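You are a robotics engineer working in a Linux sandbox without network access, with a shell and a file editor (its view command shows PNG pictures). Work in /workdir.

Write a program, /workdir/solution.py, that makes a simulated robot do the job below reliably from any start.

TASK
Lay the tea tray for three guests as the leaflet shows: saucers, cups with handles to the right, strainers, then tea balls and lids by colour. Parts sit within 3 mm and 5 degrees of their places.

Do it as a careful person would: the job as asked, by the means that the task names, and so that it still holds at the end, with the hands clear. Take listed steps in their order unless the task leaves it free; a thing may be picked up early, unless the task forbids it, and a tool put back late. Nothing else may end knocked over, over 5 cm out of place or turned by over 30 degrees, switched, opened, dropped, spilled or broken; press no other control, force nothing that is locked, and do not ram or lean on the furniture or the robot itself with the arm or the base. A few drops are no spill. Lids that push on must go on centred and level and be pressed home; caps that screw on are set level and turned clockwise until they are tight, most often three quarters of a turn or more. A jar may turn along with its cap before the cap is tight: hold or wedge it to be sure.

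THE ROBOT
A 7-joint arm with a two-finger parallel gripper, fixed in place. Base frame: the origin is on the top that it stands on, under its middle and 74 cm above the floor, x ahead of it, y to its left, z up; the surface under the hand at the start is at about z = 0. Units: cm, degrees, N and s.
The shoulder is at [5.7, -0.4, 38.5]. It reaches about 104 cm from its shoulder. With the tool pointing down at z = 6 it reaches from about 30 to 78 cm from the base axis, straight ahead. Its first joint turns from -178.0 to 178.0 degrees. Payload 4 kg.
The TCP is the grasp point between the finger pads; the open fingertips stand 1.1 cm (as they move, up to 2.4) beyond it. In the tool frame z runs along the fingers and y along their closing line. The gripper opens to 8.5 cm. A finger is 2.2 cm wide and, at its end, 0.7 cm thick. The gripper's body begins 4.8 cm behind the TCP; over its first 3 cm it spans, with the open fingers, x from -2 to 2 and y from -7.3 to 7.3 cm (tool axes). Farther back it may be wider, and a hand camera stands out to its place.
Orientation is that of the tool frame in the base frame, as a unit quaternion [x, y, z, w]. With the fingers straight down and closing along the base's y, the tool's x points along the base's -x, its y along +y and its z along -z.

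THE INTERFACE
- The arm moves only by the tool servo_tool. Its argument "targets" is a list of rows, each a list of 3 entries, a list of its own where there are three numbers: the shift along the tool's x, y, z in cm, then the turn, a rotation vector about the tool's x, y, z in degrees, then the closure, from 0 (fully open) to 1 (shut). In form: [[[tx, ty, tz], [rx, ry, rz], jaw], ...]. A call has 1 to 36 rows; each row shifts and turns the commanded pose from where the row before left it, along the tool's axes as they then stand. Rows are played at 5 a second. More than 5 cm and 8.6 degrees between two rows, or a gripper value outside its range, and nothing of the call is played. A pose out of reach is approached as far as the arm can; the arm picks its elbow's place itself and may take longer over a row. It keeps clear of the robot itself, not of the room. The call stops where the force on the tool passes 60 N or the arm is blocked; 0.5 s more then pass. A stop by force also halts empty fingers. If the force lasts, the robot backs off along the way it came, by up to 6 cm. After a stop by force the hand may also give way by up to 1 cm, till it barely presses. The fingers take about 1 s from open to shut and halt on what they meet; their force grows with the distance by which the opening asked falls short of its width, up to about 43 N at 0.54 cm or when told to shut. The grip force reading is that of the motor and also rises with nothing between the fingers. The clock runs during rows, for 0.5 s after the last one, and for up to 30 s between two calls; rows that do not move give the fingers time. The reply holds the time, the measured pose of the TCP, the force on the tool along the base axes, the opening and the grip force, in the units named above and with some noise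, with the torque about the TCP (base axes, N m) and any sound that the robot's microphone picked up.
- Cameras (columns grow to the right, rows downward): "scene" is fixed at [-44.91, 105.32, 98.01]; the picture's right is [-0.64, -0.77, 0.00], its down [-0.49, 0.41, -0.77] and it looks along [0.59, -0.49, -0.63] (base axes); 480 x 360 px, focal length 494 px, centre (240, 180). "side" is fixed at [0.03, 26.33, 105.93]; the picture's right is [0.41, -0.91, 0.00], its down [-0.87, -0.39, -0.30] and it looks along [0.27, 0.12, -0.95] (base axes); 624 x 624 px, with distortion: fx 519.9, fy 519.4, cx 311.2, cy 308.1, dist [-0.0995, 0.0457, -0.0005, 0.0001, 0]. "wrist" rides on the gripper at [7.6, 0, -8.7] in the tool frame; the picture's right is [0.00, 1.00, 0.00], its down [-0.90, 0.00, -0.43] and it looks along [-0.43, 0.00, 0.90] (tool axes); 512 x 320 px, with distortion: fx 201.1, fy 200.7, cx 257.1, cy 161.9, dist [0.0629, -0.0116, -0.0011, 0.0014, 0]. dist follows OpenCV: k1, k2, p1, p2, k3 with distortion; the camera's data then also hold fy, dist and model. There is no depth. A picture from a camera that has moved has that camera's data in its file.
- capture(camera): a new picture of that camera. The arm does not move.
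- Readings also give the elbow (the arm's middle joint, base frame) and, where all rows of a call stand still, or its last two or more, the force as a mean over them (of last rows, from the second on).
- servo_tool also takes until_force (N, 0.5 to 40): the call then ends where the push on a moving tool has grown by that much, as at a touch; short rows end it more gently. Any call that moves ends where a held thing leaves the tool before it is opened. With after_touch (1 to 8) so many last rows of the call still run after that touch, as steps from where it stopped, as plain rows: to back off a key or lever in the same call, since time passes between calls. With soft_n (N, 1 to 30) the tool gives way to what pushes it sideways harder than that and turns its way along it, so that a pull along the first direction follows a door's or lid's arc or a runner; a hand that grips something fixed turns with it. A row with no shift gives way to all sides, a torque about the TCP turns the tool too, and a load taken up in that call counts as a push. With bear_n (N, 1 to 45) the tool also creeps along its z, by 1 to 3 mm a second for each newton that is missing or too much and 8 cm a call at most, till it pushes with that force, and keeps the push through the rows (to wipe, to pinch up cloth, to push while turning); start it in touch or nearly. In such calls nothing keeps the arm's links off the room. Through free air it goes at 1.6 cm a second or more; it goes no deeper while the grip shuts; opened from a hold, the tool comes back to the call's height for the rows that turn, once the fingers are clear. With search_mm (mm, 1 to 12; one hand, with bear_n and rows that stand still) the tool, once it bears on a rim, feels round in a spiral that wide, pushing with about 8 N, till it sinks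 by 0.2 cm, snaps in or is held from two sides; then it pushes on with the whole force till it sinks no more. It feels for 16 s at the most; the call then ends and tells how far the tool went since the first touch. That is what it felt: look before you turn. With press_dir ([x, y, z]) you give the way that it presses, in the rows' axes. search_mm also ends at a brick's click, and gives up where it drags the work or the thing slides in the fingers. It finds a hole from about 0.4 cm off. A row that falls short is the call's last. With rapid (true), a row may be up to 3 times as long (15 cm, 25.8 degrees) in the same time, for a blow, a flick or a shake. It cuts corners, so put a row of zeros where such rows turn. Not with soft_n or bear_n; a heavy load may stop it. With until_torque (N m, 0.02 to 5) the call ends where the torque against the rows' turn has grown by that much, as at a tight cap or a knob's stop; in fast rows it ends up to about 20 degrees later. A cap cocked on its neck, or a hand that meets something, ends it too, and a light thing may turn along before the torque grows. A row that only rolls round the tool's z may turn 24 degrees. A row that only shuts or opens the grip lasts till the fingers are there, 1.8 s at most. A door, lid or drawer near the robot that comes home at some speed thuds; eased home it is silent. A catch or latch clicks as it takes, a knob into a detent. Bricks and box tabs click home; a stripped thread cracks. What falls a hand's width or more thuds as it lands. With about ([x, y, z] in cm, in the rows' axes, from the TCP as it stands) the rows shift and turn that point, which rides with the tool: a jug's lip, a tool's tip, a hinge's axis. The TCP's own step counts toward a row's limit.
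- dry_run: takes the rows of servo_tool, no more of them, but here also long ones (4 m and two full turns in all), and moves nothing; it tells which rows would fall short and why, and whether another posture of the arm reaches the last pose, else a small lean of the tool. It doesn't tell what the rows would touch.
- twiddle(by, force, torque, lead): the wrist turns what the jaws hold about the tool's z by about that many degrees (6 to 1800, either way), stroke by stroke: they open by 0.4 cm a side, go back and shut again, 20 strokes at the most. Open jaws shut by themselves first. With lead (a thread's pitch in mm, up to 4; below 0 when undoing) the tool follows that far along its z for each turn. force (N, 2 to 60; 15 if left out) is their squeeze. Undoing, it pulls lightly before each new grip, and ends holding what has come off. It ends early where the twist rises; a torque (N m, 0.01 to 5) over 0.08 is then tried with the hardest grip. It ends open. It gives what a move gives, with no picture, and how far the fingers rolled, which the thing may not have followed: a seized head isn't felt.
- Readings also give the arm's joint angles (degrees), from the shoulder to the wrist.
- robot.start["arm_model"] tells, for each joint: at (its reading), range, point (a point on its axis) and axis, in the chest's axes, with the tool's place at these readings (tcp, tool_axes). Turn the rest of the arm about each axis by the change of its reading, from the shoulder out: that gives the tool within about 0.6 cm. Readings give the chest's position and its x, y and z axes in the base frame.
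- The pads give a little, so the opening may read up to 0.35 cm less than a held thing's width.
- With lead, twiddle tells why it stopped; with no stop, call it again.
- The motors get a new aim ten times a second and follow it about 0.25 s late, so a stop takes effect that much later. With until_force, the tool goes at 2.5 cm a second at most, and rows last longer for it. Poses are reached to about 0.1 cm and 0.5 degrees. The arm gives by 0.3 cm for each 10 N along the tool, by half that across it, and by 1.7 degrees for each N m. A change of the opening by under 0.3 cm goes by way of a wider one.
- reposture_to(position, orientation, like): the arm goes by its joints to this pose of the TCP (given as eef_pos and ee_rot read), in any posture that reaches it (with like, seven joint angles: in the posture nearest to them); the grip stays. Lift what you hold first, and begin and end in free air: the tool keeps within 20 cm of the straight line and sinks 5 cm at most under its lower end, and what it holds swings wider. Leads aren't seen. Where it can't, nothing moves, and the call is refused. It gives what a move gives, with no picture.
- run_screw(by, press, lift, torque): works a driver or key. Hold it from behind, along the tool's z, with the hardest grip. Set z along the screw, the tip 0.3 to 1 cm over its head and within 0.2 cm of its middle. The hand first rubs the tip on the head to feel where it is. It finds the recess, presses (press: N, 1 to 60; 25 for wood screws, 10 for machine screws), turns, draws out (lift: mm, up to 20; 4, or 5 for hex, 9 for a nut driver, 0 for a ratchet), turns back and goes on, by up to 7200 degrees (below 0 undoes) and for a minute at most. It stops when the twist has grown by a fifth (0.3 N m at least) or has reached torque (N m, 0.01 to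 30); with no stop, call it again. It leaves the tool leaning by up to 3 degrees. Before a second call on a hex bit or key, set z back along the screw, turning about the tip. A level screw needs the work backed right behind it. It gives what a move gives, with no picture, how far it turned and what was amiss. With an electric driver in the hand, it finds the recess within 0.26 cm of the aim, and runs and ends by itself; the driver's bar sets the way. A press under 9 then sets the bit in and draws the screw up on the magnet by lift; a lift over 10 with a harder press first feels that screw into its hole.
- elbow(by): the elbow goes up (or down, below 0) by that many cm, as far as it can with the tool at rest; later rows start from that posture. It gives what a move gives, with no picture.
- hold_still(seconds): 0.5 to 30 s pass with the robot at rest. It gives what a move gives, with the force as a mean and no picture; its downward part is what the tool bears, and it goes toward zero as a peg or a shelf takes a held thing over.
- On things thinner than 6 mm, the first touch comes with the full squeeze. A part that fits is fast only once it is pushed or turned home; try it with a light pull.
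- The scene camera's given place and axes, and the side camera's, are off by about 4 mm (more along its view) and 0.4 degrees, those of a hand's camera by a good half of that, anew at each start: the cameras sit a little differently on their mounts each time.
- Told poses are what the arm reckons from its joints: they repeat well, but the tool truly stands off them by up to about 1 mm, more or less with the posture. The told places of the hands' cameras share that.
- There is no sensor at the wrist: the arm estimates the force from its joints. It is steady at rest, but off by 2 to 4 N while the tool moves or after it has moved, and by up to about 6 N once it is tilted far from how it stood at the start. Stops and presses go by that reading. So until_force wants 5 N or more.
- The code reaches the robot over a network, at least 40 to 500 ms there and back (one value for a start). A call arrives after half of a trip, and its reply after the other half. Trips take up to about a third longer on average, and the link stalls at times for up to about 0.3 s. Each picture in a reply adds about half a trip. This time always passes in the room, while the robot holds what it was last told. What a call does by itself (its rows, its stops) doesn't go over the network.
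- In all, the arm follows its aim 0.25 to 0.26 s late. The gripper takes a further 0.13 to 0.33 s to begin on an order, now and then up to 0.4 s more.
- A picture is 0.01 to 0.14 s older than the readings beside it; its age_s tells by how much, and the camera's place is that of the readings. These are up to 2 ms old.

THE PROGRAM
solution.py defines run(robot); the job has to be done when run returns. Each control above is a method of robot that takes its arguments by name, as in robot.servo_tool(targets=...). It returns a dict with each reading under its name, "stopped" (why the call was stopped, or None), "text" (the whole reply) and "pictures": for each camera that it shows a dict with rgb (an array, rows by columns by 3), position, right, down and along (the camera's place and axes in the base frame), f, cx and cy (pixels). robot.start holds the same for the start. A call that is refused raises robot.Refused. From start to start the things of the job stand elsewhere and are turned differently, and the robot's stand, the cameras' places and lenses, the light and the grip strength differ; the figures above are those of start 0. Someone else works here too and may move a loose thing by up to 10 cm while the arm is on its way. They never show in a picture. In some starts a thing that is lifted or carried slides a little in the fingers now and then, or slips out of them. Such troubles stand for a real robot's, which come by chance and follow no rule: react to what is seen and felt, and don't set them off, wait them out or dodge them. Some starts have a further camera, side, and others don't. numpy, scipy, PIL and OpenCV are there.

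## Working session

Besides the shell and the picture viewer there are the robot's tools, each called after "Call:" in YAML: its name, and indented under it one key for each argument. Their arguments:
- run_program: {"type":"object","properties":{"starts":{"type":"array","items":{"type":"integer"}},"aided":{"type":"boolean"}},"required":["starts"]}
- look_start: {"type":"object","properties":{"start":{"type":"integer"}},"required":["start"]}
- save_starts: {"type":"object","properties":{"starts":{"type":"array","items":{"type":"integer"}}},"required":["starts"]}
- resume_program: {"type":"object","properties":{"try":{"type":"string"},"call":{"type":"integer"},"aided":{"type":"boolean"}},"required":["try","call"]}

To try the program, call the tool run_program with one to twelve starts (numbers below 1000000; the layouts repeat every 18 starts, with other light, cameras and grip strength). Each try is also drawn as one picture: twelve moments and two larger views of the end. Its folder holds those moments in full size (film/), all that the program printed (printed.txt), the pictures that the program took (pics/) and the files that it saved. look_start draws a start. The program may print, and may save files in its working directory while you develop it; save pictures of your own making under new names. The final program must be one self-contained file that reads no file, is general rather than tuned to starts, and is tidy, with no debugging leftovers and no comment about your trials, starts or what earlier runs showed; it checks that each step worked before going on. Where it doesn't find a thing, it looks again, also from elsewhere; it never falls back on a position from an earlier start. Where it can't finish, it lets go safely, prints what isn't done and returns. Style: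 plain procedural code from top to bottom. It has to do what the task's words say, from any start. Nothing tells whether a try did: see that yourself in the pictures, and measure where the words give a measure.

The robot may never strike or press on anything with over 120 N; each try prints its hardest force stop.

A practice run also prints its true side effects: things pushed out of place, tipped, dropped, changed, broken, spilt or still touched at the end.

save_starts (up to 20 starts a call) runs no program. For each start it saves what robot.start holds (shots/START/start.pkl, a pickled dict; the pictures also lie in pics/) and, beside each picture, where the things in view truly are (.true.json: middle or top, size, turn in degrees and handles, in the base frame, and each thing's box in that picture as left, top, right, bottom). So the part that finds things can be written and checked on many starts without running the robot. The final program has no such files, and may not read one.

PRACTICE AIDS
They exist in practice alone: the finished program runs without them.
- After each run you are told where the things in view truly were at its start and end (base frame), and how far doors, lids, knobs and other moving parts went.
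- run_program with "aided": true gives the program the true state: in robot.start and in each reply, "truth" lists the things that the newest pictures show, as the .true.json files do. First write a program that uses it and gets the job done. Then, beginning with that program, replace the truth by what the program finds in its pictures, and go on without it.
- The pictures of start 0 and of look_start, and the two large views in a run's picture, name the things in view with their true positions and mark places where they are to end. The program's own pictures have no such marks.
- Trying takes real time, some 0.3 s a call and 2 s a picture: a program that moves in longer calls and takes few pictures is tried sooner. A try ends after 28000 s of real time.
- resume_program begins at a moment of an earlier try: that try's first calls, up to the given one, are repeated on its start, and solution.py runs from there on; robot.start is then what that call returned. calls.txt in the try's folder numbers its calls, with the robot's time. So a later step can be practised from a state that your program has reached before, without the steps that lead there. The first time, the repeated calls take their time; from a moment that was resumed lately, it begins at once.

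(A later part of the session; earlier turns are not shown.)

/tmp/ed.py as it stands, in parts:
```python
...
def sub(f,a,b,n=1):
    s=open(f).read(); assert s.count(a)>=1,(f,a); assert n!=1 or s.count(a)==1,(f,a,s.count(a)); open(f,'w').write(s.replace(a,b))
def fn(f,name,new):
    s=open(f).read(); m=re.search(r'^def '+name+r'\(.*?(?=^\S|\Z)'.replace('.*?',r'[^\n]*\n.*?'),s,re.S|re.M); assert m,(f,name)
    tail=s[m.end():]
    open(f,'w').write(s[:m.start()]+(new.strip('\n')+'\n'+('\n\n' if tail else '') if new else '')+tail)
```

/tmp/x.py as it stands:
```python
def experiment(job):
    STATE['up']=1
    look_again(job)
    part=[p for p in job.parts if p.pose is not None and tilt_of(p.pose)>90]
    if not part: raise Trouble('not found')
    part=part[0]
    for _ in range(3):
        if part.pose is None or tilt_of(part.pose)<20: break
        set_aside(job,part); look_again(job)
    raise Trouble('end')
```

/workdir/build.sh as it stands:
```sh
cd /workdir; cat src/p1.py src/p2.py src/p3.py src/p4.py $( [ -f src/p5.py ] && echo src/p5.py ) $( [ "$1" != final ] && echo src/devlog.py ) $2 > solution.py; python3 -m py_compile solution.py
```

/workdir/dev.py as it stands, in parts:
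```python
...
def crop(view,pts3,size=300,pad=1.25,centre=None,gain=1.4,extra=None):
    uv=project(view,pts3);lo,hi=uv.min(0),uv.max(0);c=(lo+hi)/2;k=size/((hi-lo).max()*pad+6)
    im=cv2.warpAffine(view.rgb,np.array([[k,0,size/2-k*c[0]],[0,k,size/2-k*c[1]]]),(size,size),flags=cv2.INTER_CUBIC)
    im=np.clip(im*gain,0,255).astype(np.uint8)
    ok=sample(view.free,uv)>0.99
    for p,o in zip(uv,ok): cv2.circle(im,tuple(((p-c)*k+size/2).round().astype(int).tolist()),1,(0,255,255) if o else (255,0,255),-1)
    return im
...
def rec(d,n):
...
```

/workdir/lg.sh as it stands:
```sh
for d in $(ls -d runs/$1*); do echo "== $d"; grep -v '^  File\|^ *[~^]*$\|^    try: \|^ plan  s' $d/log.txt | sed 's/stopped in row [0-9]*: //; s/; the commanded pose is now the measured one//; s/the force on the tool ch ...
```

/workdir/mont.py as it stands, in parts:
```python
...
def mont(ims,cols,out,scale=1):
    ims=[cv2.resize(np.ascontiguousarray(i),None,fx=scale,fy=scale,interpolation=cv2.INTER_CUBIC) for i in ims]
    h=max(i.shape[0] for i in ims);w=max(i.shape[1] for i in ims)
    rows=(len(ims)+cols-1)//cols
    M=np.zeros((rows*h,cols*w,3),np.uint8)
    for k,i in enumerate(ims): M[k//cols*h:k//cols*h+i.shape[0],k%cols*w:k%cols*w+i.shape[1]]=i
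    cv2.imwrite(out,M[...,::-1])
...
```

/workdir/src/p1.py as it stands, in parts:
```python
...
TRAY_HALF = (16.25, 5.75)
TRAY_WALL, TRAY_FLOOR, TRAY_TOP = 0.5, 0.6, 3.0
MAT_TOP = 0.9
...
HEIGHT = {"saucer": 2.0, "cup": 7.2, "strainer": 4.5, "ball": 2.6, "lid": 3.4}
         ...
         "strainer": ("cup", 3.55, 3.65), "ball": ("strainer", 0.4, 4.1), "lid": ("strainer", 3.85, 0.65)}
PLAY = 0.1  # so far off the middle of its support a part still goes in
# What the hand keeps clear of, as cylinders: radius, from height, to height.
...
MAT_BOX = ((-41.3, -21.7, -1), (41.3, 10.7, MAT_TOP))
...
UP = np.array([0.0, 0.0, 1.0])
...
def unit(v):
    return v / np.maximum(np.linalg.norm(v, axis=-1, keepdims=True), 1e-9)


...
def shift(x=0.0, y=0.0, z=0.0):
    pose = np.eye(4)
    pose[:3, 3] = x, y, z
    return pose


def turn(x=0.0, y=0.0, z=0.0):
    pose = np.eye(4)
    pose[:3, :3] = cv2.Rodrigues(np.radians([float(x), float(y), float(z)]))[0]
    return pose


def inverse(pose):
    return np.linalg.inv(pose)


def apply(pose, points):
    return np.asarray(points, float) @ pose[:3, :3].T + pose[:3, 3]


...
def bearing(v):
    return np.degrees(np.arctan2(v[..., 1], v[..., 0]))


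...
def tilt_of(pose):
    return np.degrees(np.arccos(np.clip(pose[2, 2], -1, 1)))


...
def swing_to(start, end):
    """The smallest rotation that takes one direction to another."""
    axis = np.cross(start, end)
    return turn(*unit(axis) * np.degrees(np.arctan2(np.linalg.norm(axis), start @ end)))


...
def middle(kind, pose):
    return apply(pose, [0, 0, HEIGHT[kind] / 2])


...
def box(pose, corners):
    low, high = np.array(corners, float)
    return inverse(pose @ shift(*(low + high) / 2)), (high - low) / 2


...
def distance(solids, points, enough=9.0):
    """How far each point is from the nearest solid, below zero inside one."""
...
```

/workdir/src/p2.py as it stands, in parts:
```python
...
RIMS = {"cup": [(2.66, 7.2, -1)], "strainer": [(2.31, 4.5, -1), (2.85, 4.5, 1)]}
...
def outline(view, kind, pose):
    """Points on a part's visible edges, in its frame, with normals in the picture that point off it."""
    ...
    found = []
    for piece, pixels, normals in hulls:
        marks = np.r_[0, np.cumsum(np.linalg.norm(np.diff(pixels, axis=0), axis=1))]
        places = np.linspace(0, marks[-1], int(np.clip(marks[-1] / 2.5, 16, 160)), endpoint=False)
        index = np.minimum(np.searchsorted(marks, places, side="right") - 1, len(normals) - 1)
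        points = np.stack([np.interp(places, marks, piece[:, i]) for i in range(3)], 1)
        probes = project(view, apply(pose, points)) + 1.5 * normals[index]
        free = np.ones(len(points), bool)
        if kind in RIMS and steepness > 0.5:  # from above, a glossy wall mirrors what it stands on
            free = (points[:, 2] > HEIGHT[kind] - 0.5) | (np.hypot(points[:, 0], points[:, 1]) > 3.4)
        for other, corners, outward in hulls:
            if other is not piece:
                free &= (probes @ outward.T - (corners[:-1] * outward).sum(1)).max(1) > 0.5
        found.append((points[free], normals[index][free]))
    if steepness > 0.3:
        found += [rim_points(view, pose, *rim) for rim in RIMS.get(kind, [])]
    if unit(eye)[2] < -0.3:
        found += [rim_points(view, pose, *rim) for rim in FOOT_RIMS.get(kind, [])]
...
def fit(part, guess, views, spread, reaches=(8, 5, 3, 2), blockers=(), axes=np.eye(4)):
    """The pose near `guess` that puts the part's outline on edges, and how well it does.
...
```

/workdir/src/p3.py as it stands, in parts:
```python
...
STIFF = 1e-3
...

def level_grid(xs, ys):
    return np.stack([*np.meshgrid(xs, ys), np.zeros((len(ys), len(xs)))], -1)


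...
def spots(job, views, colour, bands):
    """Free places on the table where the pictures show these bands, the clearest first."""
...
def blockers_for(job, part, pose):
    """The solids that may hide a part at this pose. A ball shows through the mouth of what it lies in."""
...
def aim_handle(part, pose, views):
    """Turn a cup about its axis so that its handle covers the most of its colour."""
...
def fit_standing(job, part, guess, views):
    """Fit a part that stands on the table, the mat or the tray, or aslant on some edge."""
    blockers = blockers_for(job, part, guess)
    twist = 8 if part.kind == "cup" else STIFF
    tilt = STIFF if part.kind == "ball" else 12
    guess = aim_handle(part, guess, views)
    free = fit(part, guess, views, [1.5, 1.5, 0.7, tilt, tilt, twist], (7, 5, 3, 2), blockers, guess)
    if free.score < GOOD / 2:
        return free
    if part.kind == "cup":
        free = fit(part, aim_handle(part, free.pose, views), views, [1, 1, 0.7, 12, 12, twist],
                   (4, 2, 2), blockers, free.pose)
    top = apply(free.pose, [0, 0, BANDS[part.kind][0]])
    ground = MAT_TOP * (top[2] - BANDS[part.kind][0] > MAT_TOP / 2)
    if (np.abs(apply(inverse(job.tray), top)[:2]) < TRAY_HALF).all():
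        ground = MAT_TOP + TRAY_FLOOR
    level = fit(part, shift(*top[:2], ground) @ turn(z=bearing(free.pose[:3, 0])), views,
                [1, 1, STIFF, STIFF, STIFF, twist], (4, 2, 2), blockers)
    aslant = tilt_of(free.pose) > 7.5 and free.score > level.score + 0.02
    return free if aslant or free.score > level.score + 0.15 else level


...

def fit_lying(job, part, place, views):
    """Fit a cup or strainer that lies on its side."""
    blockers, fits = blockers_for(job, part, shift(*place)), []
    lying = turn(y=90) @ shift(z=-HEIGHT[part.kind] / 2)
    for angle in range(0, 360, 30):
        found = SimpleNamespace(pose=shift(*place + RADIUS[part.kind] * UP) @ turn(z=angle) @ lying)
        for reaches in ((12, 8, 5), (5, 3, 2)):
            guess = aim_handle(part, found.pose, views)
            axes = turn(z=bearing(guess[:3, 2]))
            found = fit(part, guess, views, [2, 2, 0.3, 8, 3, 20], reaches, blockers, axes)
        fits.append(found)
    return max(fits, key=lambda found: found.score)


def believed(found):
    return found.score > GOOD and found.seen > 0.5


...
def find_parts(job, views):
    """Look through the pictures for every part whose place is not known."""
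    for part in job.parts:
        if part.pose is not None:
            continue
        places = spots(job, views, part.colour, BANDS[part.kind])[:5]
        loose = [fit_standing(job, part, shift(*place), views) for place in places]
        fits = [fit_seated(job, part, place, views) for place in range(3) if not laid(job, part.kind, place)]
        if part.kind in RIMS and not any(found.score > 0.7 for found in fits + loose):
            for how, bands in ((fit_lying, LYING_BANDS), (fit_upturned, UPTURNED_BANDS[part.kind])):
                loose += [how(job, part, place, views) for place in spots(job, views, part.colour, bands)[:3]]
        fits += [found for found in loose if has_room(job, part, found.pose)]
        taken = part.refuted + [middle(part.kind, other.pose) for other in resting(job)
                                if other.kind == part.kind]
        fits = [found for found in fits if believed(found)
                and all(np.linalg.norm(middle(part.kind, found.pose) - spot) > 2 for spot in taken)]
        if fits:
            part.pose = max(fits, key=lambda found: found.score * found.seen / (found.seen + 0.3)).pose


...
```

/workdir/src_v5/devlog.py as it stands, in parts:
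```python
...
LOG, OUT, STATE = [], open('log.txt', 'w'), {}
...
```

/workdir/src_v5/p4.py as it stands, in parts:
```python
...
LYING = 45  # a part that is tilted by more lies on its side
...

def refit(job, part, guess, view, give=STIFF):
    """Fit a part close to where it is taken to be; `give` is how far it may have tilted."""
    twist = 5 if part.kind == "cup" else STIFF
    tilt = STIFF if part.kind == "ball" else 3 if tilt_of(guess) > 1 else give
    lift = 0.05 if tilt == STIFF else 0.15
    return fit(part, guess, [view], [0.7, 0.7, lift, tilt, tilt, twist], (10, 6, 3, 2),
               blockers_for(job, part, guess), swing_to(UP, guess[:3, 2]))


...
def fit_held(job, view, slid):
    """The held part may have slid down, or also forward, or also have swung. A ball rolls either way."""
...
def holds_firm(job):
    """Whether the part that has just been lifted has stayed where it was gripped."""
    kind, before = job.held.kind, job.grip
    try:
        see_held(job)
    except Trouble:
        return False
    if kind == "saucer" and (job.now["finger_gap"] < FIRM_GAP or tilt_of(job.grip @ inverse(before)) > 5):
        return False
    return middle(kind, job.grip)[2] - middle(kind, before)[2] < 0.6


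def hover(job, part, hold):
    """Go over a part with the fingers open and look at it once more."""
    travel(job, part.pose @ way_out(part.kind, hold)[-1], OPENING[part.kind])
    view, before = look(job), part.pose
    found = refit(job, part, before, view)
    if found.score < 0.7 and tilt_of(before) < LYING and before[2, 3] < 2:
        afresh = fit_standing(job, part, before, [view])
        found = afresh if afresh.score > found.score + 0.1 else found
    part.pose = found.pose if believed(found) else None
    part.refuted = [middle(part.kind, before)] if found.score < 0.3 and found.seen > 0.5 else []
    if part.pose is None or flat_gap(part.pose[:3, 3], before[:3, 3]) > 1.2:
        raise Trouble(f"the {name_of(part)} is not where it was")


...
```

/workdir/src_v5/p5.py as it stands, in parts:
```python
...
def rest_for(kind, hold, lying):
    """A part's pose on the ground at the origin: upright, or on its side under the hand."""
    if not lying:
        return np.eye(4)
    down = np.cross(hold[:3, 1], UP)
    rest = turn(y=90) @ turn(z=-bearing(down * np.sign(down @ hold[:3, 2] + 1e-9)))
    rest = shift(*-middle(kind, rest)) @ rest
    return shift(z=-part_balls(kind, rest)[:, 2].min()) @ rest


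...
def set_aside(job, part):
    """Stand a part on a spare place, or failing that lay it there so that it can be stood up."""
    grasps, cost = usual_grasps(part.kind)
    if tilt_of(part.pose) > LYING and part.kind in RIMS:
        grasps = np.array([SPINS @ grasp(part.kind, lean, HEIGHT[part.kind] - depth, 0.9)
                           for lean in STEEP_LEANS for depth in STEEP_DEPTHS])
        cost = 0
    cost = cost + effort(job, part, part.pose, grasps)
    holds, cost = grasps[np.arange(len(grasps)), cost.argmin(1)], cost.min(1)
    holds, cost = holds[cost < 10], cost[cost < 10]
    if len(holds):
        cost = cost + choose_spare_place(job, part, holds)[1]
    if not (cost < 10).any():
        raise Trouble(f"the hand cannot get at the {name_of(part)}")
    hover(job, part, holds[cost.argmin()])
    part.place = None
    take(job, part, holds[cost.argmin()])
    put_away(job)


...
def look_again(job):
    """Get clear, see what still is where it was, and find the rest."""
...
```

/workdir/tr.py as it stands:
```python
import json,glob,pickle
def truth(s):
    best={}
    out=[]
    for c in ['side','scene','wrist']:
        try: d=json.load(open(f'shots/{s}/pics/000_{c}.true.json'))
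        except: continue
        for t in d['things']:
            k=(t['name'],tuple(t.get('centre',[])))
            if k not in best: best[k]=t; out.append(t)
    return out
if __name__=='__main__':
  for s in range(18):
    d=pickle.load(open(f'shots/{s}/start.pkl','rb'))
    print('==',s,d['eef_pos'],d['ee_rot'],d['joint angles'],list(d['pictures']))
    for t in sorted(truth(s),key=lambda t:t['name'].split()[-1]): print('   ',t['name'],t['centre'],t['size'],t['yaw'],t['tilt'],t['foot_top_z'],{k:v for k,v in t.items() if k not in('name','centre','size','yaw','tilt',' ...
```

View /workdir/pics/m.png

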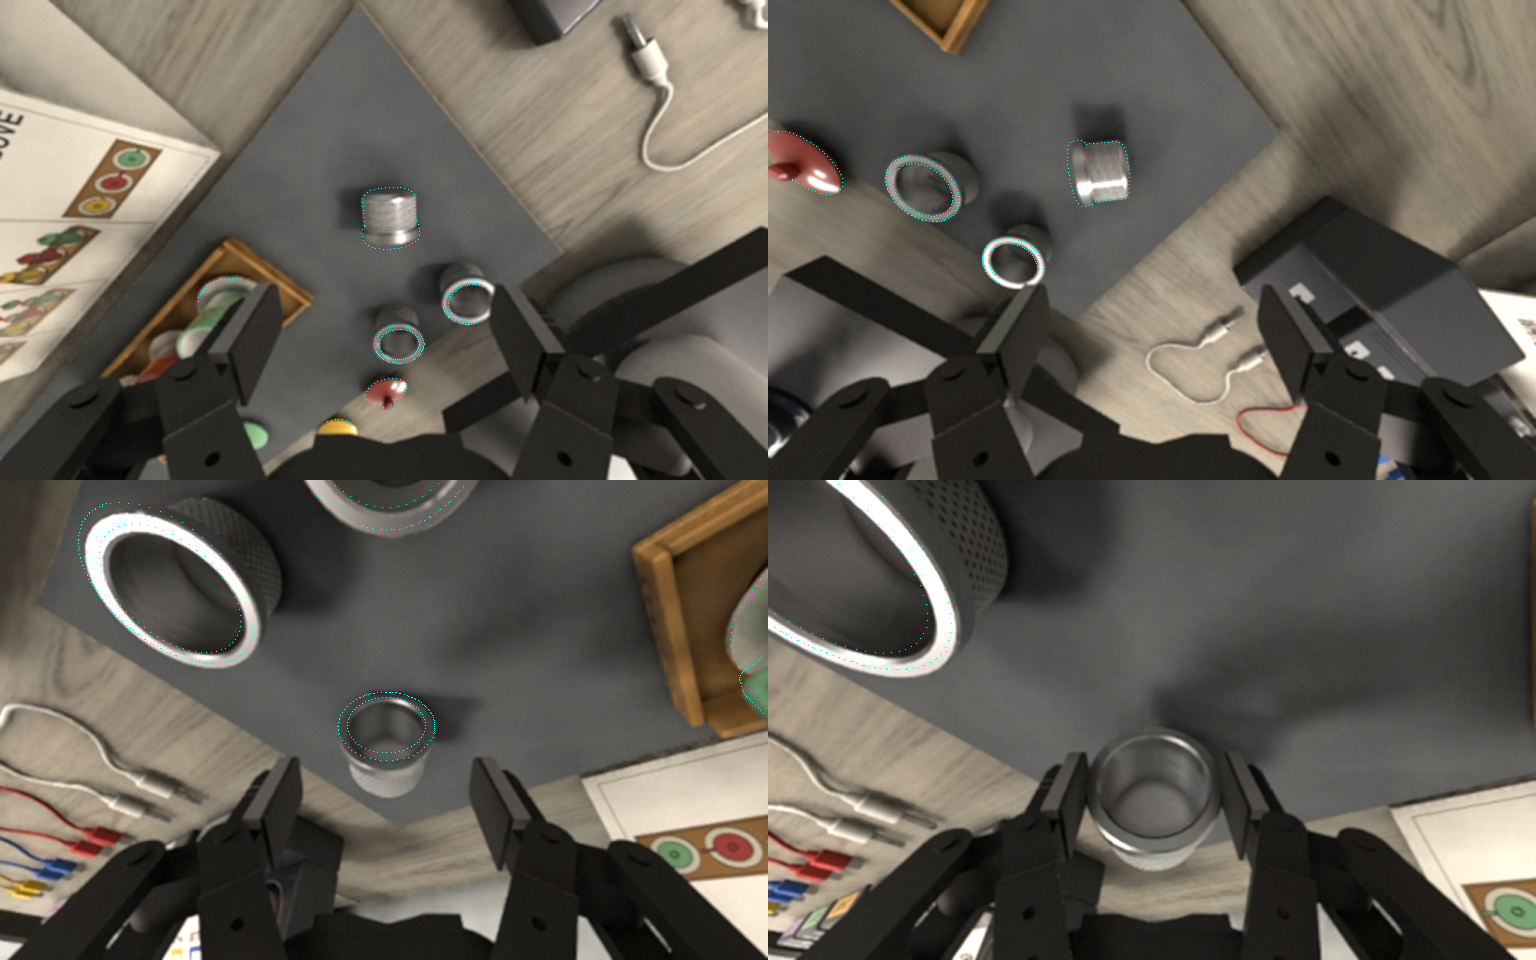

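```bash
cd /workdir && cat > /tmp/e6.py <<'EOF'
exec(open('/tmp/ed.py').read())
sub('src/p1.py','''PLAY = 0.1 ''','''ON_SIDE = {"cup": (90, 3.0), "strainer": (84, 2.75)}  # the tilt and the middle's height of one that lies
PLAY = 0.1 ''')
fn('src/p3.py','fit_lying','''def fit_lying(job, part, place, views):
    """Fit a cup or strainer that lies on its side."""
    blockers, (tilt, height), fits = blockers_for(job, part, shift(*place)), ON_SIDE[part.kind], []
    lying = shift(z=height) @ turn(y=tilt) @ shift(z=-HEIGHT[part.kind] / 2)
    for angle in range(0, 360, 30):
        found = SimpleNamespace(pose=shift(*place) @ turn(z=angle) @ lying)
        for reaches in ((12, 8, 5), (5, 3, 2)):
            guess = aim_handle(part, found.pose, views)
            axes = turn(z=bearing(guess[:3, 2]))
            found = fit(part, guess, views, [2, 2, 0.3, 8, 3, 20], reaches, blockers, axes)
        fits.append(found)
    return max(fits, key=lambda found: found.score)
''')
sub('src/p5.py','rest = turn(y=90) @','rest = turn(y=ON_SIDE[kind][0]) @')
sub('src/p4.py','''    return middle(kind, job.grip)[2] - middle(kind, before)[2] < 0.6
''','''    return middle(kind, job.grip)[2] - middle(kind, before)[2] < 0.6 or tilt_of(job.held.pose) > LYING
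''')
fn('src/p4.py','refit','''def refit(job, part, guess, view, give=STIFF):
    """Fit a part close to where it is taken to be; `give` is how far it may have tilted."""
    twist = 5 if part.kind == "cup" else STIFF
    tilt = STIFF if part.kind == "ball" else 3 if tilt_of(guess) > 1 else give
    lift = 0.05 if tilt == STIFF or tilt_of(guess) > LYING else 0.15
    return fit(part, guess, [view], [0.7, 0.7, lift, tilt, tilt, twist], (10, 6, 3, 2),
               blockers_for(job, part, guess), swing_to(UP, guess[:3, 2]))
''')
sub('src/p1.py','''    axis = np.cross(start, end)
    return turn(*unit(axis) * np.degrees(np.arctan2(np.linalg.norm(axis), start @ end)))
''','''    axis = np.cross(start, end) + [1e-8, 0, 0]
    return turn(*unit(axis) * np.degrees(np.arctan2(np.linalg.norm(axis), start @ end)))
''')
EOF
python3 /tmp/e6.py; CAL=runs/027_start1/v020.pkl python3 resume.py 013_start1 49 /tmp/x.py
```

```text
call 141
```

Call:
resume_program:
  try: "013_start1"
  call: 141
  aided: true

```text
start 1: the program ran to its end; ended at 367 s after 12 calls; force stops 0; side effects: none; picture: runs/040_start1/film.png
truly, at the start (base frame, cm): bamboo tea tray middle [37.8, 40.0, 2.4], turned -90.0 degrees; saucer middle [41.8, 75.0, 1.9], turned -90.0 degrees; yellow tea cup middle [31.1, 4.4, 4.5], turned -6.0 degrees; tea strainer middle [31.1, 18.8, 3.2], turned 171.0 degrees; yellow tea ball middle [11.6, 52.7, 1.3], turned 172.0 degrees; yellow cup lid middle [12.6, 41.1, 1.7], turned 69.0 degrees; saucer middle [29.3, 75.0, 1.9], turned -90.0 degrees; red tea cup middle [42.3, 16.2, 4.5], turned -90.0 degrees; tea strainer middle [22.3, 19.0, 3.2], turned -90.0 degrees; red tea ball middle [11.4, 68.5, 1.3], turned -87.0 degrees; red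 cup lid middle [14.1, 28.8, 2.2], turned 7.0 degrees; saucer middle [40.3, 63.5, 1.9], turned -90.0 degrees; green tea cup middle [44.0, -0.4, 4.5], turned -23.0 degrees; tea strainer middle [21.3, 9.5, 3.2], turned -90.0 degrees; green tea ball middle [25.7, 61.6, 2.2], turned 101.0 degrees; green cup lid middle [22.8, 50.0, 2.6], turned -90.0 degrees
truly, at the end (base frame, cm): bamboo tea tray middle [37.8, 40.0, 2.4], turned -90.0 degrees; saucer middle [37.6, 29.7, 2.5], turned -148.0 degrees; yellow tea cup middle [37.6, 49.0, 5.9], turned -88.0 degrees; tea strainer middle [25.9, 27.7, 3.2], turned 12.0 degrees; yellow tea ball middle [11.6, 52.7, 1.3], turned 172.0 degrees; yellow cup lid middle [12.6, 41.1, 1.7], turned 69.0 degrees; saucer middle [37.5, 40.0, 2.5], turned -162.0 degrees; red tea cup middle [37.5, 38.7, 5.9], turned -88.0 degrees; tea strainer middle [22.3, 19.0, 3.2], turned -90.0 degrees; red tea ball middle [11.4, 68.5, 1.3], turned -87.0 degrees; red cup lid middle [14.1, 28.8, 2.2], turned 7.0 degrees; saucer middle [37.6, 50.4, 2.5], turned -162.0 degrees; green tea cup middle [37.5, 28.4, 5.9], turned -88.0 degrees; tea strainer middle [21.3, 9.5, 3.2], turned -90.0 degrees; green tea ball middle [25.7, 61.6, 2.2], turned 101.0 degrees; green cup lid middle [22.8, 50.0, 2.6], turned -90.0 degrees
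Stopped: the strainer is not where it was.
Not done: strainer for the yellow guest, strainer for the red guest, strainer for the green guest, ball for the yellow guest, ball for the red guest, ball for the green guest, lid for the yellow guest, lid for the red guest, lid for the green guest.
```

```bash
cd /workdir && sh lg.sh 040 | cut -c1-330
```

```text
== runs/040_start1
 found [(' strainer', [25.5, 27.6, 4.5], 'err [-0.44 -0.13 -0.95] tilt 180.0/180')] v2
 review lost [] v2 st0.63/2.0
 found [] v2
ASIDE strainer
 spare [40.87 10.33 3.36] tilt 84 cost [3.94] [ 18. 36. 4. -78. 40. 8.]
HOVER strainer [25.5 27.6 4.5] polar [ 56. 33. 3. -73. -52. -16.] t 353.6 [ 17 31 -37 110 25 47 67]
 refit strainer v3 s0.45/1.00 d [0.41 0.14 0. ] err [ 0.25 -0.1 -0.93] tilt 172.3/180
!! hover: the strainer is not where it was [ 139 78 47 116 -7 32 -118]
END laid 6 t 366.3 cpu 3
```

```bash
cd /workdir && cat > /tmp/e7.py <<'EOF'
exec(open('/tmp/ed.py').read())
sub('src/p3.py','''def level_grid(''','''def on_tray(job, point):
    return (np.abs(apply(inverse(job.tray), point)[:2]) < TRAY_HALF).all()


def ground_at(job, point):
    """The point under this one on the tray's floor, the mat or the table."""
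    on_mat = distance([box(job.room, MAT_BOX)], np.r_[point[:2], 0]) < 0
    return np.r_[point[:2], MAT_TOP + TRAY_FLOOR if on_tray(job, point) else MAT_TOP * on_mat]


def level_grid(''')
sub('src/p3.py','''    if (np.abs(apply(inverse(job.tray), top)[:2]) < TRAY_HALF).all():
''','''    if on_tray(job, top):
''')
sub('src/p3.py','''                loose += [how(job, part, place, views) for place in spots(job, views, part.colour, bands)[:3]]
''','''                places = spots(job, views, part.colour, bands)[:3]
                loose += [how(job, part, ground_at(job, place), views) for place in places]
''')
sub('src/p4.py','''    tilt = STIFF if part.kind == "ball" else 3 if tilt_of(guess) > 1 else give
''','''    tilt = STIFF if part.kind == "ball" else 3 if 1 < tilt_of(guess) < 179 else give
''')
EOF
python3 /tmp/e7.py; CAL=runs/027_start1/v020.pkl python3 resume.py 013_start1 49 /tmp/x.py
```

```text
call 141
```

Call:
resume_program:
  try: "013_start1"
  call: 141
  aided: true

```text
start 1: the program ran to its end; ended at 490 s after 54 calls; force stops 0; side effects: none; picture: runs/041_start1/film.png
truly, at the start (base frame, cm): bamboo tea tray middle [37.8, 40.0, 2.4], turned -90.0 degrees; saucer middle [41.8, 75.0, 1.9], turned -90.0 degrees; yellow tea cup middle [31.1, 4.4, 4.5], turned -6.0 degrees; tea strainer middle [31.1, 18.8, 3.2], turned 171.0 degrees; yellow tea ball middle [11.6, 52.7, 1.3], turned 172.0 degrees; yellow cup lid middle [12.6, 41.1, 1.7], turned 69.0 degrees; saucer middle [29.3, 75.0, 1.9], turned -90.0 degrees; red tea cup middle [42.3, 16.2, 4.5], turned -90.0 degrees; tea strainer middle [22.3, 19.0, 3.2], turned -90.0 degrees; red tea ball middle [11.4, 68.5, 1.3], turned -87.0 degrees; red cup lid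 middle [14.1, 28.8, 2.2], turned 7.0 degrees; saucer middle [40.3, 63.5, 1.9], turned -90.0 degrees; green tea cup middle [44.0, -0.4, 4.5], turned -23.0 degrees; tea strainer middle [21.3, 9.5, 3.2], turned -90.0 degrees; green tea ball middle [25.7, 61.6, 2.2], turned 101.0 degrees; green cup lid middle [22.8, 50.0, 2.6], turned -90.0 degrees
truly, at the end (base frame, cm): bamboo tea tray middle [37.8, 40.0, 2.4], turned -90.0 degrees; saucer middle [37.6, 29.7, 2.5], turned -148.0 degrees; yellow tea cup middle [37.6, 49.0, 5.9], turned -88.0 degrees; tea strainer middle [22.2, 36.4, 3.2], turned -14.0 degrees; yellow tea ball middle [11.6, 52.7, 1.3], turned 172.0 degrees; yellow cup lid middle [12.6, 41.1, 1.7], turned 69.0 degrees; saucer middle [37.5, 40.0, 2.5], turned -162.0 degrees; red tea cup middle [37.5, 38.7, 5.9], turned -88.0 degrees; tea strainer middle [22.3, 19.0, 3.2], turned -90.0 degrees; red tea ball middle [11.4, 68.5, 1.3], turned -87.0 degrees; red cup lid middle [14.1, 28.8, 2.2], turned 7.0 degrees; saucer middle [37.6, 50.4, 2.5], turned -162.0 degrees; green tea cup middle [37.5, 28.4, 5.9], turned -88.0 degrees; tea strainer middle [21.3, 9.5, 3.2], turned -90.0 degrees; green tea ball middle [25.7, 61.6, 2.2], turned 101.0 degrees; green cup lid middle [22.8, 50.0, 2.6], turned -90.0 degrees
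Stopped: end.
Not done: strainer for the yellow guest, strainer for the red guest, strainer for the green guest, ball for the yellow guest, ball for the red guest, ball for the green guest, lid for the yellow guest, lid for the red guest, lid for the green guest.
```

```bash
cd /workdir && sh lg.sh 041 | cut -c1-330
```

```text
== runs/041_start1
 found [(' strainer', [25.8, 27.7, 5.4], 'err [-0.08 0.03 -0.05] tilt 180.0/180')] v2
 review lost [] v2 
 found [] v2
ASIDE strainer
HOVER strainer [25.8 27.7 5.4] polar [ 56. 34. 4. -77. -54. -12.] t 354.2 [ 17 31 -37 110 25 47 67]
 refit strainer v3 s0.78/1.00 d [ 0.05 0.01 -0.05] err [-0.03 0.04 -0.1 ] tilt 180.0/180
 held v4 0.86 0.70 0.80 d [-0. 0.01 -0. ] [ 0. -0. -0.] err [-0.07 0.04 -0.07] tilt 179.3/179 gap 4.99 23.2
 PUTAWAY strainer
 spare [40.87 10.33 3.4 ] tilt 84 cost [3.94] [ 18. 36. 4. -78. 40. 8.]
 held v5 0.89 0.90 0.90 d [ 0.06 0. -0.03] [ 0. -0. -0.] err [-0. -0.01 0.13] tilt 83.8/84 gap 4.99 22.7
 touch 0.04 [1.3, 0.7, 0.5] [ 18. 36. 4. -78. 40. 9.]
 found [] v7
 review lost [] v7 li0.63/2.0
 found [] v7
ASIDE strainer
HOVER strainer [40.9 10.3 3.4] polar [ 24. 35. 5. 95. -26. -6.] t 408.9 [ -9 24 -27 118 17 42 1]
 refit strainer v8 s0.63/1.00 d [ 0.07 -0. 0.47] err [ 0.02 -0.1 0.38] tilt 87.9/84
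 held v9 0.52 0.39 0.53 d [-0.32 0. 0.22] [ 0. -0. 0.] err [ 0.21 -0.28 0.36] tilt 87.9/84 gap 5.73 22.6
 PUTAWAY strainer
 spare [21.72 36.25 0.9 ] tilt 0 cost [0.06] [ 68. 39. 7. -52. -45. -35.]
 held v10 0.61 0.65 0.67 d [ 0.01 -0.02 0. ] [-0. -0. -0.] err [-0.39 -0.05 -0.39] tilt 0.3/4 gap 5.73 22.0
 touch -0.28 [2.1, -0.6, 0.6] [ 68. 39. 6. -52. -45. -35.]
 found [] v12
 review lost [] v12 
 found [] v12
END laid 6 t 490.1 cpu 7
```

```bash
cd /workdir && cat > /tmp/e8.py <<'EOF'
exec(open('/tmp/ed.py').read())
fn('src/p4.py','refit','''def refit(job, part, guess, view, give=STIFF):
    """Fit a part close to where it is taken to be; `give` is how far it may have tilted."""
    twist = 5 if part.kind == "cup" else STIFF
    tilt = STIFF if part.kind == "ball" else 3 if 1 < tilt_of(guess) < 179 else give
    spread, axes = [0.7, 0.7, 0.05 if tilt == STIFF else 0.15, tilt, tilt, twist], swing_to(UP, guess[:3, 2])
    if abs(tilt_of(guess) - 90) < 30:
        spread, axes = [0.7, 0.7, 0.05, twist, 1, 5], turn(z=bearing(guess[:3, 2]))
    return fit(part, guess, [view], spread, (10, 6, 3, 2), blockers_for(job, part, guess), axes)
''')
EOF
python3 /tmp/e8.py; cat > t44.py <<'EOF'
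exec(open('dev.py').read())
d='runs/041_start1'
ims=[]
for n in (6,7,8,9,10):
    job,v=rec(d,n);p=v.picture
    part=job.parts[8]
    t=min([t for t in p['truth'] if 'strainer' in t['name']],key=lambda t:np.linalg.norm(middle('strainer',part.pose)-t['centre']))
    if job.held: r=fit_held(job,v,0); vv=v.unloaded
    else: r=refit(job,part,part.pose,v); vv=v
    print(n,r.score,middle('strainer',r.pose)-t['centre'],tilt_of(r.pose),t['tilt'],bearing(r.pose[:3,2]),t)
    ims.append(crop(vv,apply(r.pose,outline(v,'strainer',r.pose)[0])[::2],400,1.3))
mont(ims,3,'pics/m.png')
EOF
python3 t44.py
```

```text
6 0.7850292165980643 [-0.05 -0.02  0.07] 83.75994007789738 84 120.60495546943996 {'name': 'tea strainer', 'centre': [39.8, 12.3, 3.6], 'size': [5.8, 5.8, 4.5], 'yaw': 39.0, 'tilt': 84, 'foot_top_z': [-0.7, 7.8]}
7 0.7203145728675229 [-0.08 -0.01  0.07] 83.83642523868626 84 121.23232531353852 {'name': 'tea strainer', 'centre': [39.8, 12.3, 3.6], 'size': [5.8, 5.8, 4.5], 'yaw': 39.0, 'tilt': 84, 'foot_top_z': [-0.7, 7.8]}
8 0.6016369900299463 [ 0.19 -0.36  0.06] 85.21899437174037 84 121.44475055353934 {'name': 'tea strainer', 'centre': [39.8, 12.3, 3.6], 'size': [5.8, 5.8, 4.5], 'yaw': 39.0, 'tilt': 84, 'foot_top_z': [-0.7, 7.8]}
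9 0.6023995557931109 [ 0.21 -0.28  0.36] 87.92011166908351 84 120.71266688363059 {'name': 'tea strainer', 'centre': [39.8, 12.2, 4.8], 'size': [5.8, 5.8, 4.5], 'yaw': 38.0, 'tilt': 84, 'foot_top_z': [0.6, 9.1]}
10 0.6137221442801135 [-0.39 -0.05 -0.39] 0.28074614797152864 4 37.53007624504652 {'name': 'tea strainer', 'centre': [22.1, 36.4, 6.5], 'size': [5.8, 5.8, 4.5], 'yaw': -15.0, 'tilt': 4, 'foot_top_z': [4.0, 9.1]}
```

View /workdir/pics/m.png

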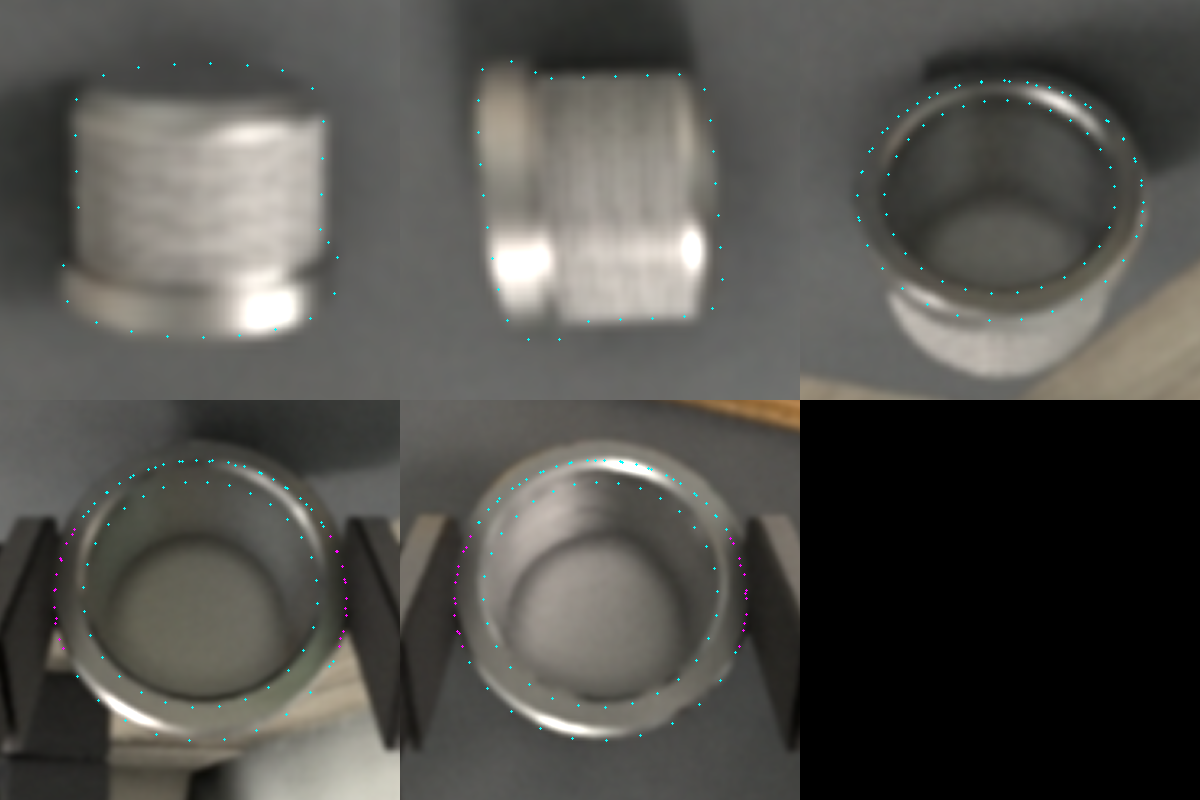

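```bash
cd /workdir && cat > /tmp/e9.py <<'EOF'
exec(open('/tmp/ed.py').read())
sub('src/p2.py','''        if kind in RIMS and steepness > 0.5:  # from above, a glossy wall mirrors what it stands on
''','''        if kind in RIMS and min(steepness, pose[2, 2]) > 0.5:  # a glossy wall mirrors what it stands on
''')
sub('src/p5.py','''    if not (cost < 10).any():
        raise''','''    if not (cost < 10).any():
        part.pose = part.place = None  # it may not be where it seemed to be
        raise''')
EOF
python3 /tmp/e9.py; python3 t44.py | cut -c1-90; cat > /tmp/x.py <<'EOF'
EOF
python3 resume.py 032_start11 53; sed -n 210,216p runs/032_start11/calls.txt
```

```text
6 0.7850292165980643 [-0.05 -0.02  0.07] 83.75994007789738 84 120.60495546943996 {'name': 
7 0.7203145728675229 [-0.08 -0.01  0.07] 83.83642523868626 84 121.23232531353852 {'name': 
8 0.5668740222334714 [ 0.1  -0.29  0.03] 83.93451711621158 84 121.00424349520736 {'name': 
9 0.610058597038702 [ 0.21 -0.26  0.36] 87.9201118850575 84 120.71266690118374 {'name': 't
10 0.6137221442801135 [-0.39 -0.05 -0.39] 0.28074614797152864 4 37.53007624504652 {'name':
call 212
210 382.4 s capture
211 384.9 s servo_tool
212 385.1 s capture
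213 386.9 s servo_tool
214 390.6 s servo_tool
215 392.3 s servo_tool
216 394.4 s servo_tool
```

```bash
cd /workdir && cat > /tmp/e10.py <<'EOF'
exec(open('/tmp/ed.py').read())
sub('src/p4.py','''    part.pose = found.pose if believed(found) else None
    part.refuted''','''    found.score += 0.1 * (tilt_of(before) > LYING)  # steel on its side mirrors the ground
    part.pose = found.pose if believed(found) else None
    part.refuted''')
EOF
python3 /tmp/e10.py; cat > /tmp/x.py <<'EOF'
def experiment(job):
    STATE['up']=1
    look_again(job)
EOF
python3 resume.py 032_start11 53 /tmp/x.py
```

```text
call 212
```

Call:
resume_program:
  try: "032_start11"
  call: 214
  aided: true

```text
start 11: the program crashed; ended at 393 s after 0 calls; force stops 0; side effects: guest strainer0 is still touched; picture: runs/042_start11/film.png
truly, at the start (base frame, cm): bamboo tea tray middle [37.8, 40.0, 2.4], turned -90.0 degrees; saucer middle [41.8, 75.0, 1.9], turned -90.0 degrees; yellow tea cup middle [31.3, 5.2, 4.5], turned -90.0 degrees; tea strainer middle [32.3, 17.5, 3.2], turned -90.0 degrees; yellow tea ball middle [21.8, 61.4, 2.2], turned 71.0 degrees; yellow cup lid middle [22.8, 40.0, 2.6], turned -90.0 degrees; saucer middle [29.3, 75.0, 1.9], turned -90.0 degrees; red tea cup middle [42.3, 16.2, 4.5], turned -90.0 degrees; tea strainer middle [23.2, 20.7, 3.2], turned -60.0 degrees; red tea ball middle [11.6, 68.3, 1.3], turned 98.0 degrees; red cup lid middle [19.0, 31.6, 2.6], turned 57.0 degrees; saucer middle [40.3, 63.5, 1.9], turned -90.0 degrees; green tea cup middle [42.4, -0.4, 4.5], turned -52.0 degrees; tea strainer middle [22.5, 6.3, 3.2], turned -168.0 degrees; green tea ball middle [30.0, 67.4, 2.2], turned -8.0 degrees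; green cup lid middle [26.3, 49.2, 2.6], turned -20.0 degrees
truly, at the end (base frame, cm): bamboo tea tray middle [37.9, 40.0, 2.4], turned -90.0 degrees; saucer middle [37.7, 29.6, 2.5], turned -154.0 degrees; yellow tea cup middle [37.6, 49.3, 5.9], turned -90.0 degrees; tea strainer middle [37.6, 50.6, 8.2], turned -66.0 degrees; yellow tea ball middle [21.8, 61.4, 2.2], turned 71.0 degrees; yellow cup lid middle [22.8, 40.0, 2.6], turned -90.0 degrees; saucer middle [37.6, 40.1, 2.5], turned -156.0 degrees; red tea cup middle [37.7, 38.9, 5.9], turned -89.0 degrees; tea strainer middle [23.2, 20.7, 3.2], turned -60.0 degrees; red tea ball middle [11.6, 68.3, 1.3], turned 98.0 degrees; red cup lid middle [19.0, 31.6, 2.6], turned 57.0 degrees; saucer middle [37.7, 50.5, 2.5], turned -154.0 degrees; green tea cup middle [37.8, 28.3, 5.9], turned -89.0 degrees; tea strainer middle [22.5, 6.3, 3.2], turned -168.0 degrees; green tea ball middle [30.0, 67.4, 2.2], turned -8.0 degrees; green cup lid middle [26.3, 49.2, 2.6], turned -20.0 degrees
Traceback (most recent call last):
  File "solution.py", line 1663, in run
    try: _run(robot)
         ~~~~^^^^^^^
  File "solution.py", line 1580, in run
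    picture = robot.start["pictures"]["wrist"]
              ~~~~~~~~~~~~~~~~~~~~~~~^^^^^^^^^
KeyError: 'wrist'

Traceback (most recent call last):
  File "solution.py", line 1684, in run
    robot.start.update(eef_pos=[0,0,0],ee_rot=[0,0,0,1]);_run2(robot)
                                                         ~~~~~^^^^^^^
  File "solution.py", line 1665, in run
    job = STATE['job']; pickle.dump(STATE['truth'], open('end.pkl', 'wb')); say('END laid', sum(p.place is not None for p in job.parts), 't', job.now['time'], 'cpu', round(time.process_time() - t0))
          ~~~~~^^^^^^^
KeyError: 'job'
```

```bash
cd /workdir && sh lg.sh 042 | cut -c1-200 | grep -v "held\|centre\|touch"; python3 res.py 042
```

```text
== runs/042_start11
Traceback (most recent call last):
KeyError: 'wrist'
runs/042_start11 no truth
```

```bash
cd /workdir && sed -i "s/^    robot.start.update(eef_pos/    if 'wrist' not in (robot.start.get('pictures') or {}): robot.start['pictures']=robot.capture(camera='wrist')['pictures']\n&/" resume.py && python3 resume.py 032_start11 53 /tmp/x.py
```

```text
call 212
```

Call:
resume_program:
  try: "032_start11"
  call: 214
  aided: true

```text
start 11: the program ran to its end; ended at 788 s after 231 calls; force stops 0; side effects: none; picture: runs/043_start11/film.png
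truly, at the start (base frame, cm): bamboo tea tray middle [37.8, 40.0, 2.4], turned -90.0 degrees; saucer middle [41.8, 75.0, 1.9], turned -90.0 degrees; yellow tea cup middle [31.3, 5.2, 4.5], turned -90.0 degrees; tea strainer middle [32.3, 17.5, 3.2], turned -90.0 degrees; yellow tea ball middle [21.8, 61.4, 2.2], turned 71.0 degrees; yellow cup lid middle [22.8, 40.0, 2.6], turned -90.0 degrees; saucer middle [29.3, 75.0, 1.9], turned -90.0 degrees; red tea cup middle [42.3, 16.2, 4.5], turned -90.0 degrees; tea strainer middle [23.2, 20.7, 3.2], turned -60.0 degrees; red tea ball middle [11.6, 68.3, 1.3], turned 98.0 degrees; red cup lid middle [19.0, 31.6, 2.6], turned 57.0 degrees; saucer middle [40.3, 63.5, 1.9], turned -90.0 degrees; green tea cup middle [42.4, -0.4, 4.5], turned -52.0 degrees; tea strainer middle [22.5, 6.3, 3.2], turned -168.0 degrees; green tea ball middle [30.0, 67.4, 2.2], turned -8.0 degrees; green cup lid middle [26.3, 49.2, 2.6], turned -20.0 degrees
truly, at the end (base frame, cm): bamboo tea tray middle [37.9, 40.1, 2.4], turned -90.0 degrees; saucer middle [37.7, 29.6, 2.5], turned -154.0 degrees; yellow tea cup middle [37.5, 49.3, 5.9], turned -90.0 degrees; tea strainer middle [37.5, 50.5, 8.1], turned -72.0 degrees; yellow tea ball middle [37.6, 50.7, 7.6], turned 55.0 degrees; yellow cup lid middle [37.5, 50.6, 11.4], turned -99.0 degrees; saucer middle [37.6, 40.1, 2.5], turned -156.0 degrees; red tea cup middle [37.7, 38.9, 5.9], turned -89.0 degrees; tea strainer middle [37.6, 40.1, 8.1], turned -60.0 degrees; red tea ball middle [37.6, 40.1, 7.6], turned 66.0 degrees; red cup lid middle [37.6, 40.1, 11.4], turned 40.0 degrees; saucer middle [37.7, 50.5, 2.5], turned -154.0 degrees; green tea cup middle [37.8, 28.4, 5.9],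 turned -88.0 degrees; tea strainer middle [37.6, 29.7, 8.1], turned 116.0 degrees; green tea ball middle [37.7, 29.7, 7.6], turned -37.0 degrees; green cup lid middle [37.5, 29.7, 11.4], turned -44.0 degrees
The tray is laid.
```

```bash
cd /workdir && sh lg.sh 043 | cut -c1-200 | grep -v "held\|centre\|touch"; python3 res.py 043
```

```text
== runs/043_start11
 found [] v3
 review lost [] v3 
 found [] v3
 refit yellow cup v4 s0.83/1.00 d [-0.02 0.05 0.02] err [-0.04 0.11 0.09] tilt 0.0/0 yaw 1.2
 INPLACE yellow cup [-0.08 -0.06] tilt 0.0 yaw 0.6
 seated strainer v6 s0.88/1.00 d [-0.09 0.1 0.05] err [0.01 0.07 0.14] tilt 0.0/0
 !! OFF strainer [-0.11 -0.09] tilt 0.0 
 seated strainer v7 s0.67/1.00 d [-0.07 0.03 -0.06] err [-0.06 0.1 0.08] tilt 0.0/0
 !! OFF strainer [-0.14 -0.16] tilt 0.0 
HOVER strainer [37.4 50.7 5.9] polar [58. 60. 12. 2. 0. 0.] t 428.1 [59 46 3 79 -2 55 4]
 refit strainer v8 s0.87/1.00 d [ 0.06 -0.02 0.06] err [-0. 0.08 0.14] tilt 0.0/0
 refit yellow cup v10 s0.82/1.00 d [-0.06 0.05 0. ] err [-0.09 0.14 0.08] tilt 0.0/0 yaw 1.2
 INPLACE yellow cup [-0.11 -0.09] tilt 0.0 yaw 0.8
 seated strainer v12 s0.88/1.00 d [-0.09 0.01 0.05] err [0.02 0.11 0.14] tilt 0.0/0
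 INPLACE strainer [-0.05 -0.08] tilt 0.0 
HOVER strainer [23.2 20.8 0.9] polar [50. 27. 7. 2. 0. 0.] t 465.3 [59 51 3 69 -3 60 0]
 refit strainer v13 s0.94/1.00 d [ 0.01 -0.02 0.08] err [0.03 0.08 0.03] tilt 0.0/0
 refit red cup v15 s0.90/1.00 d [ 0.02 -0.05 -0.04] err [-0.02 0.07 0. ] tilt 0.0/0 yaw -0.1
 INPLACE red cup [-0.09 0.02] tilt 0.0 yaw 0.7
 seated strainer v17 s0.92/1.00 d [-0.08 0.05 0.07] err [0.03 0.12 0.1 ] tilt 0.0/0
 INPLACE strainer [-0.07 0. ] tilt 0.0 
HOVER strainer [22.5 6.4 0.9] polar [21. 18. 7. -1. 0. 24.] t 499.1 [55 42 5 90 -4 49 3]
 refit strainer v18 s0.96/1.00 d [0.04 0.01 0.06] err [0.03 0.08 0.01] tilt 0.0/0
 refit green cup v20 s0.84/0.67 d [ 0.06 -0.02 0.01] err [-0.02 0.17 0.06] tilt 0.0/0 yaw -0.2
 INPLACE green cup [0.03 0.08] tilt 0.0 yaw 0.7
 seated strainer v22 s0.70/1.00 d [ 0.11 -0.19 0.01] err [-0.04 0.05 0.06] tilt 0.0/0
 !! OFF strainer [0.21 0.11] tilt 0.0 
 seated strainer v23 s0.69/1.00 d [-0.03 0.07 -0.01] err [-0.08 0.11 0.05] tilt 0.0/0
 !! OFF strainer [0.14 0.07] tilt 0.0 
HOVER strainer [37.7 29.6 5.9] polar [43. 43. 12. 2. 0. -0.] t 536.8 [ 66 35 27 107 -22 44 -72]
 refit strainer v24 s0.94/1.00 d [ 0.06 -0.02 0.05] err [-0.02 0.09 0.1 ] tilt 0.0/0
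 refit green cup v26 s0.81/1.00 d [-0.01 -0.07 0.01] err [-0.05 0.11 0.06] tilt 0.0/0 yaw 0.3
 INPLACE green cup [0.06 0.08] tilt 0.0 yaw 0.9
 seated strainer v28 s0.93/1.00 d [-0.06 0.12 0.04] err [-0. 0.08 0.09] tilt 0.0/0
 INPLACE strainer [-0.02 -0.05] tilt 0.0 
HOVER yellow ball [21.8 61.6 0.9] polar [76. 64. 4. 0. 0. -0.] t 569.7 [ 44 34 2 108 -2 38 3]
 refit yellow ball v29 s0.96/1.00 d [ 0.03 -0.14 0.01] err [-0.01 0.04 0.01] tilt 0.0/0
 refit strainer v31 s0.72/1.00 d [-0.05 -0.03 0.01] err [-0.03 0.08 0.09] tilt 0.0/0
 INPLACE strainer [-0.04 -0.11] tilt 0.0 
 seated yellow ball v33 s0.82/1.00 d [-0.02 0.16 -0. ] err [-0.05 0.13 0.03] tilt 0.0/1
 INPLACE yellow ball [-0.18 -0.05] tilt 0.0 
HOVER red ball [11.6 68.5 0. ] polar [85. 69. 3. -1. 0. -0.] t 605.2 [56 47 -2 80 2 53 0]
 refit red ball v34 s0.99/1.00 d [ 0. -0.14 0. ] err [-0. 0.02 0. ] tilt 0.0/154
 refit strainer v36 s0.74/1.00 d [-0. 0. 0.04] err [0.02 0.13 0.06] tilt 0.0/0
 INPLACE strainer [-0.07 -0. ] tilt 0.0 
 seated red ball v38 s0.91/1.00 d [ 0.01 0.11 -0. ] err [-0.05 0.08 -0.01] tilt 0.0/155
 INPLACE red ball [-0.03 0.03] tilt 0.0 
HOVER green ball [30. 67.6 0.9] polar [70. 72. 4. 2. 0. -0.] t 636.0 [53 38 1 99 0 43 -7]
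 refit green ball v39 s0.93/1.00 d [-0.01 -0.16 0.01] err [-0.04 0.01 0.01] tilt 0.0/0
 refit strainer v41 s0.81/1.00 d [-0.02 0.01 0.02] err [-0.03 0.08 0.07] tilt 0.0/0
 INPLACE strainer [-0.02 -0.06] tilt 0.0 
 seated green ball v43 s0.66/1.00 d [ 0.02 0.2 -0. ] err [-0.07 0.18 0.01] tilt 0.0/2
 INPLACE green ball [-0.13 0.08] tilt 0.0 
HOVER yellow lid [22.8 40.1 0.9] polar [67. 43. 5. 1. -0. -0.] t 675.4 [ 40 31 -3 114 3 34 0]
 refit yellow lid v44 s0.96/1.00 d [ 0.06 -0.06 0.02] err [0.04 0.07 0.02] tilt 0.0/0
 refit strainer v46 s0.74/1.00 d [-0.05 0.04 0.05] err [-0.06 0.14 0.13] tilt 0.0/0
 INPLACE strainer [-0.06 -0.13] tilt 0.0 
 seated yellow lid v48 s0.89/1.00 d [-0.03 0.11 0. ] err [0.03 0.16 0.11] tilt 0.0/0
 INPLACE yellow lid [-0.11 -0.07] tilt 0.0 
HOVER red lid [19. 31.7 0.9] polar [68. 34. 5. 0. -0. -0.] t 707.6 [56 50 -5 68 4 62 0]
 refit red lid v49 s0.97/1.00 d [ 0.05 -0.02 0.01] err [0.03 0.08 0.01] tilt 0.0/0
 refit strainer v51 s0.68/1.00 d [-0.07 0.04 0.05] err [-0.05 0.17 0.09] tilt 0.0/0
 INPLACE strainer [-0.09 -0.04] tilt 0.0 
 seated red lid v53 s0.84/1.00 d [0.01 0.11 0. ] err [-0.02 0.15 0.07] tilt 0.0/0
 INPLACE red lid [-0.09 -0.05] tilt 0.0 
HOVER green lid [26.3 49.3 0.9] polar [68. 53. 5. 0. 0. 0.] t 745.4 [49 40 -4 89 4 52 -3]
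 refit green lid v54 s0.98/1.00 d [ 0.02 -0.05 0.02] err [0.01 0.06 0.02] tilt 0.0/0
 refit strainer v56 s0.74/1.00 d [-0.02 0.03 0.01] err [-0.04 0.11 0.07] tilt 0.0/0
 INPLACE strainer [-0.04 -0.08] tilt 0.0 
 seated green lid v58 s0.87/1.00 d [-0.12 0.04 -0.01] err [0.01 0.05 0.06] tilt 0.0/0
 INPLACE green lid [ 0.01 -0.14] tilt 0.0 
 review lost [] v60 
 found [] v60
END laid 15 t 787.5 cpu 14
043_start11 sa 0.02 0.12 0.10 | cu 0.23(+0) 0.07(+1) 0.06(+2) | st 0.22 0.12 0.12 | ba 0.23 0.12 0.02 | li 0.24 0.12 0.22 | laid 15 t 787.5 cpu 14 !! 4
```

```bash
cd /workdir && sh build.sh dev
```

```text
(no output)
```

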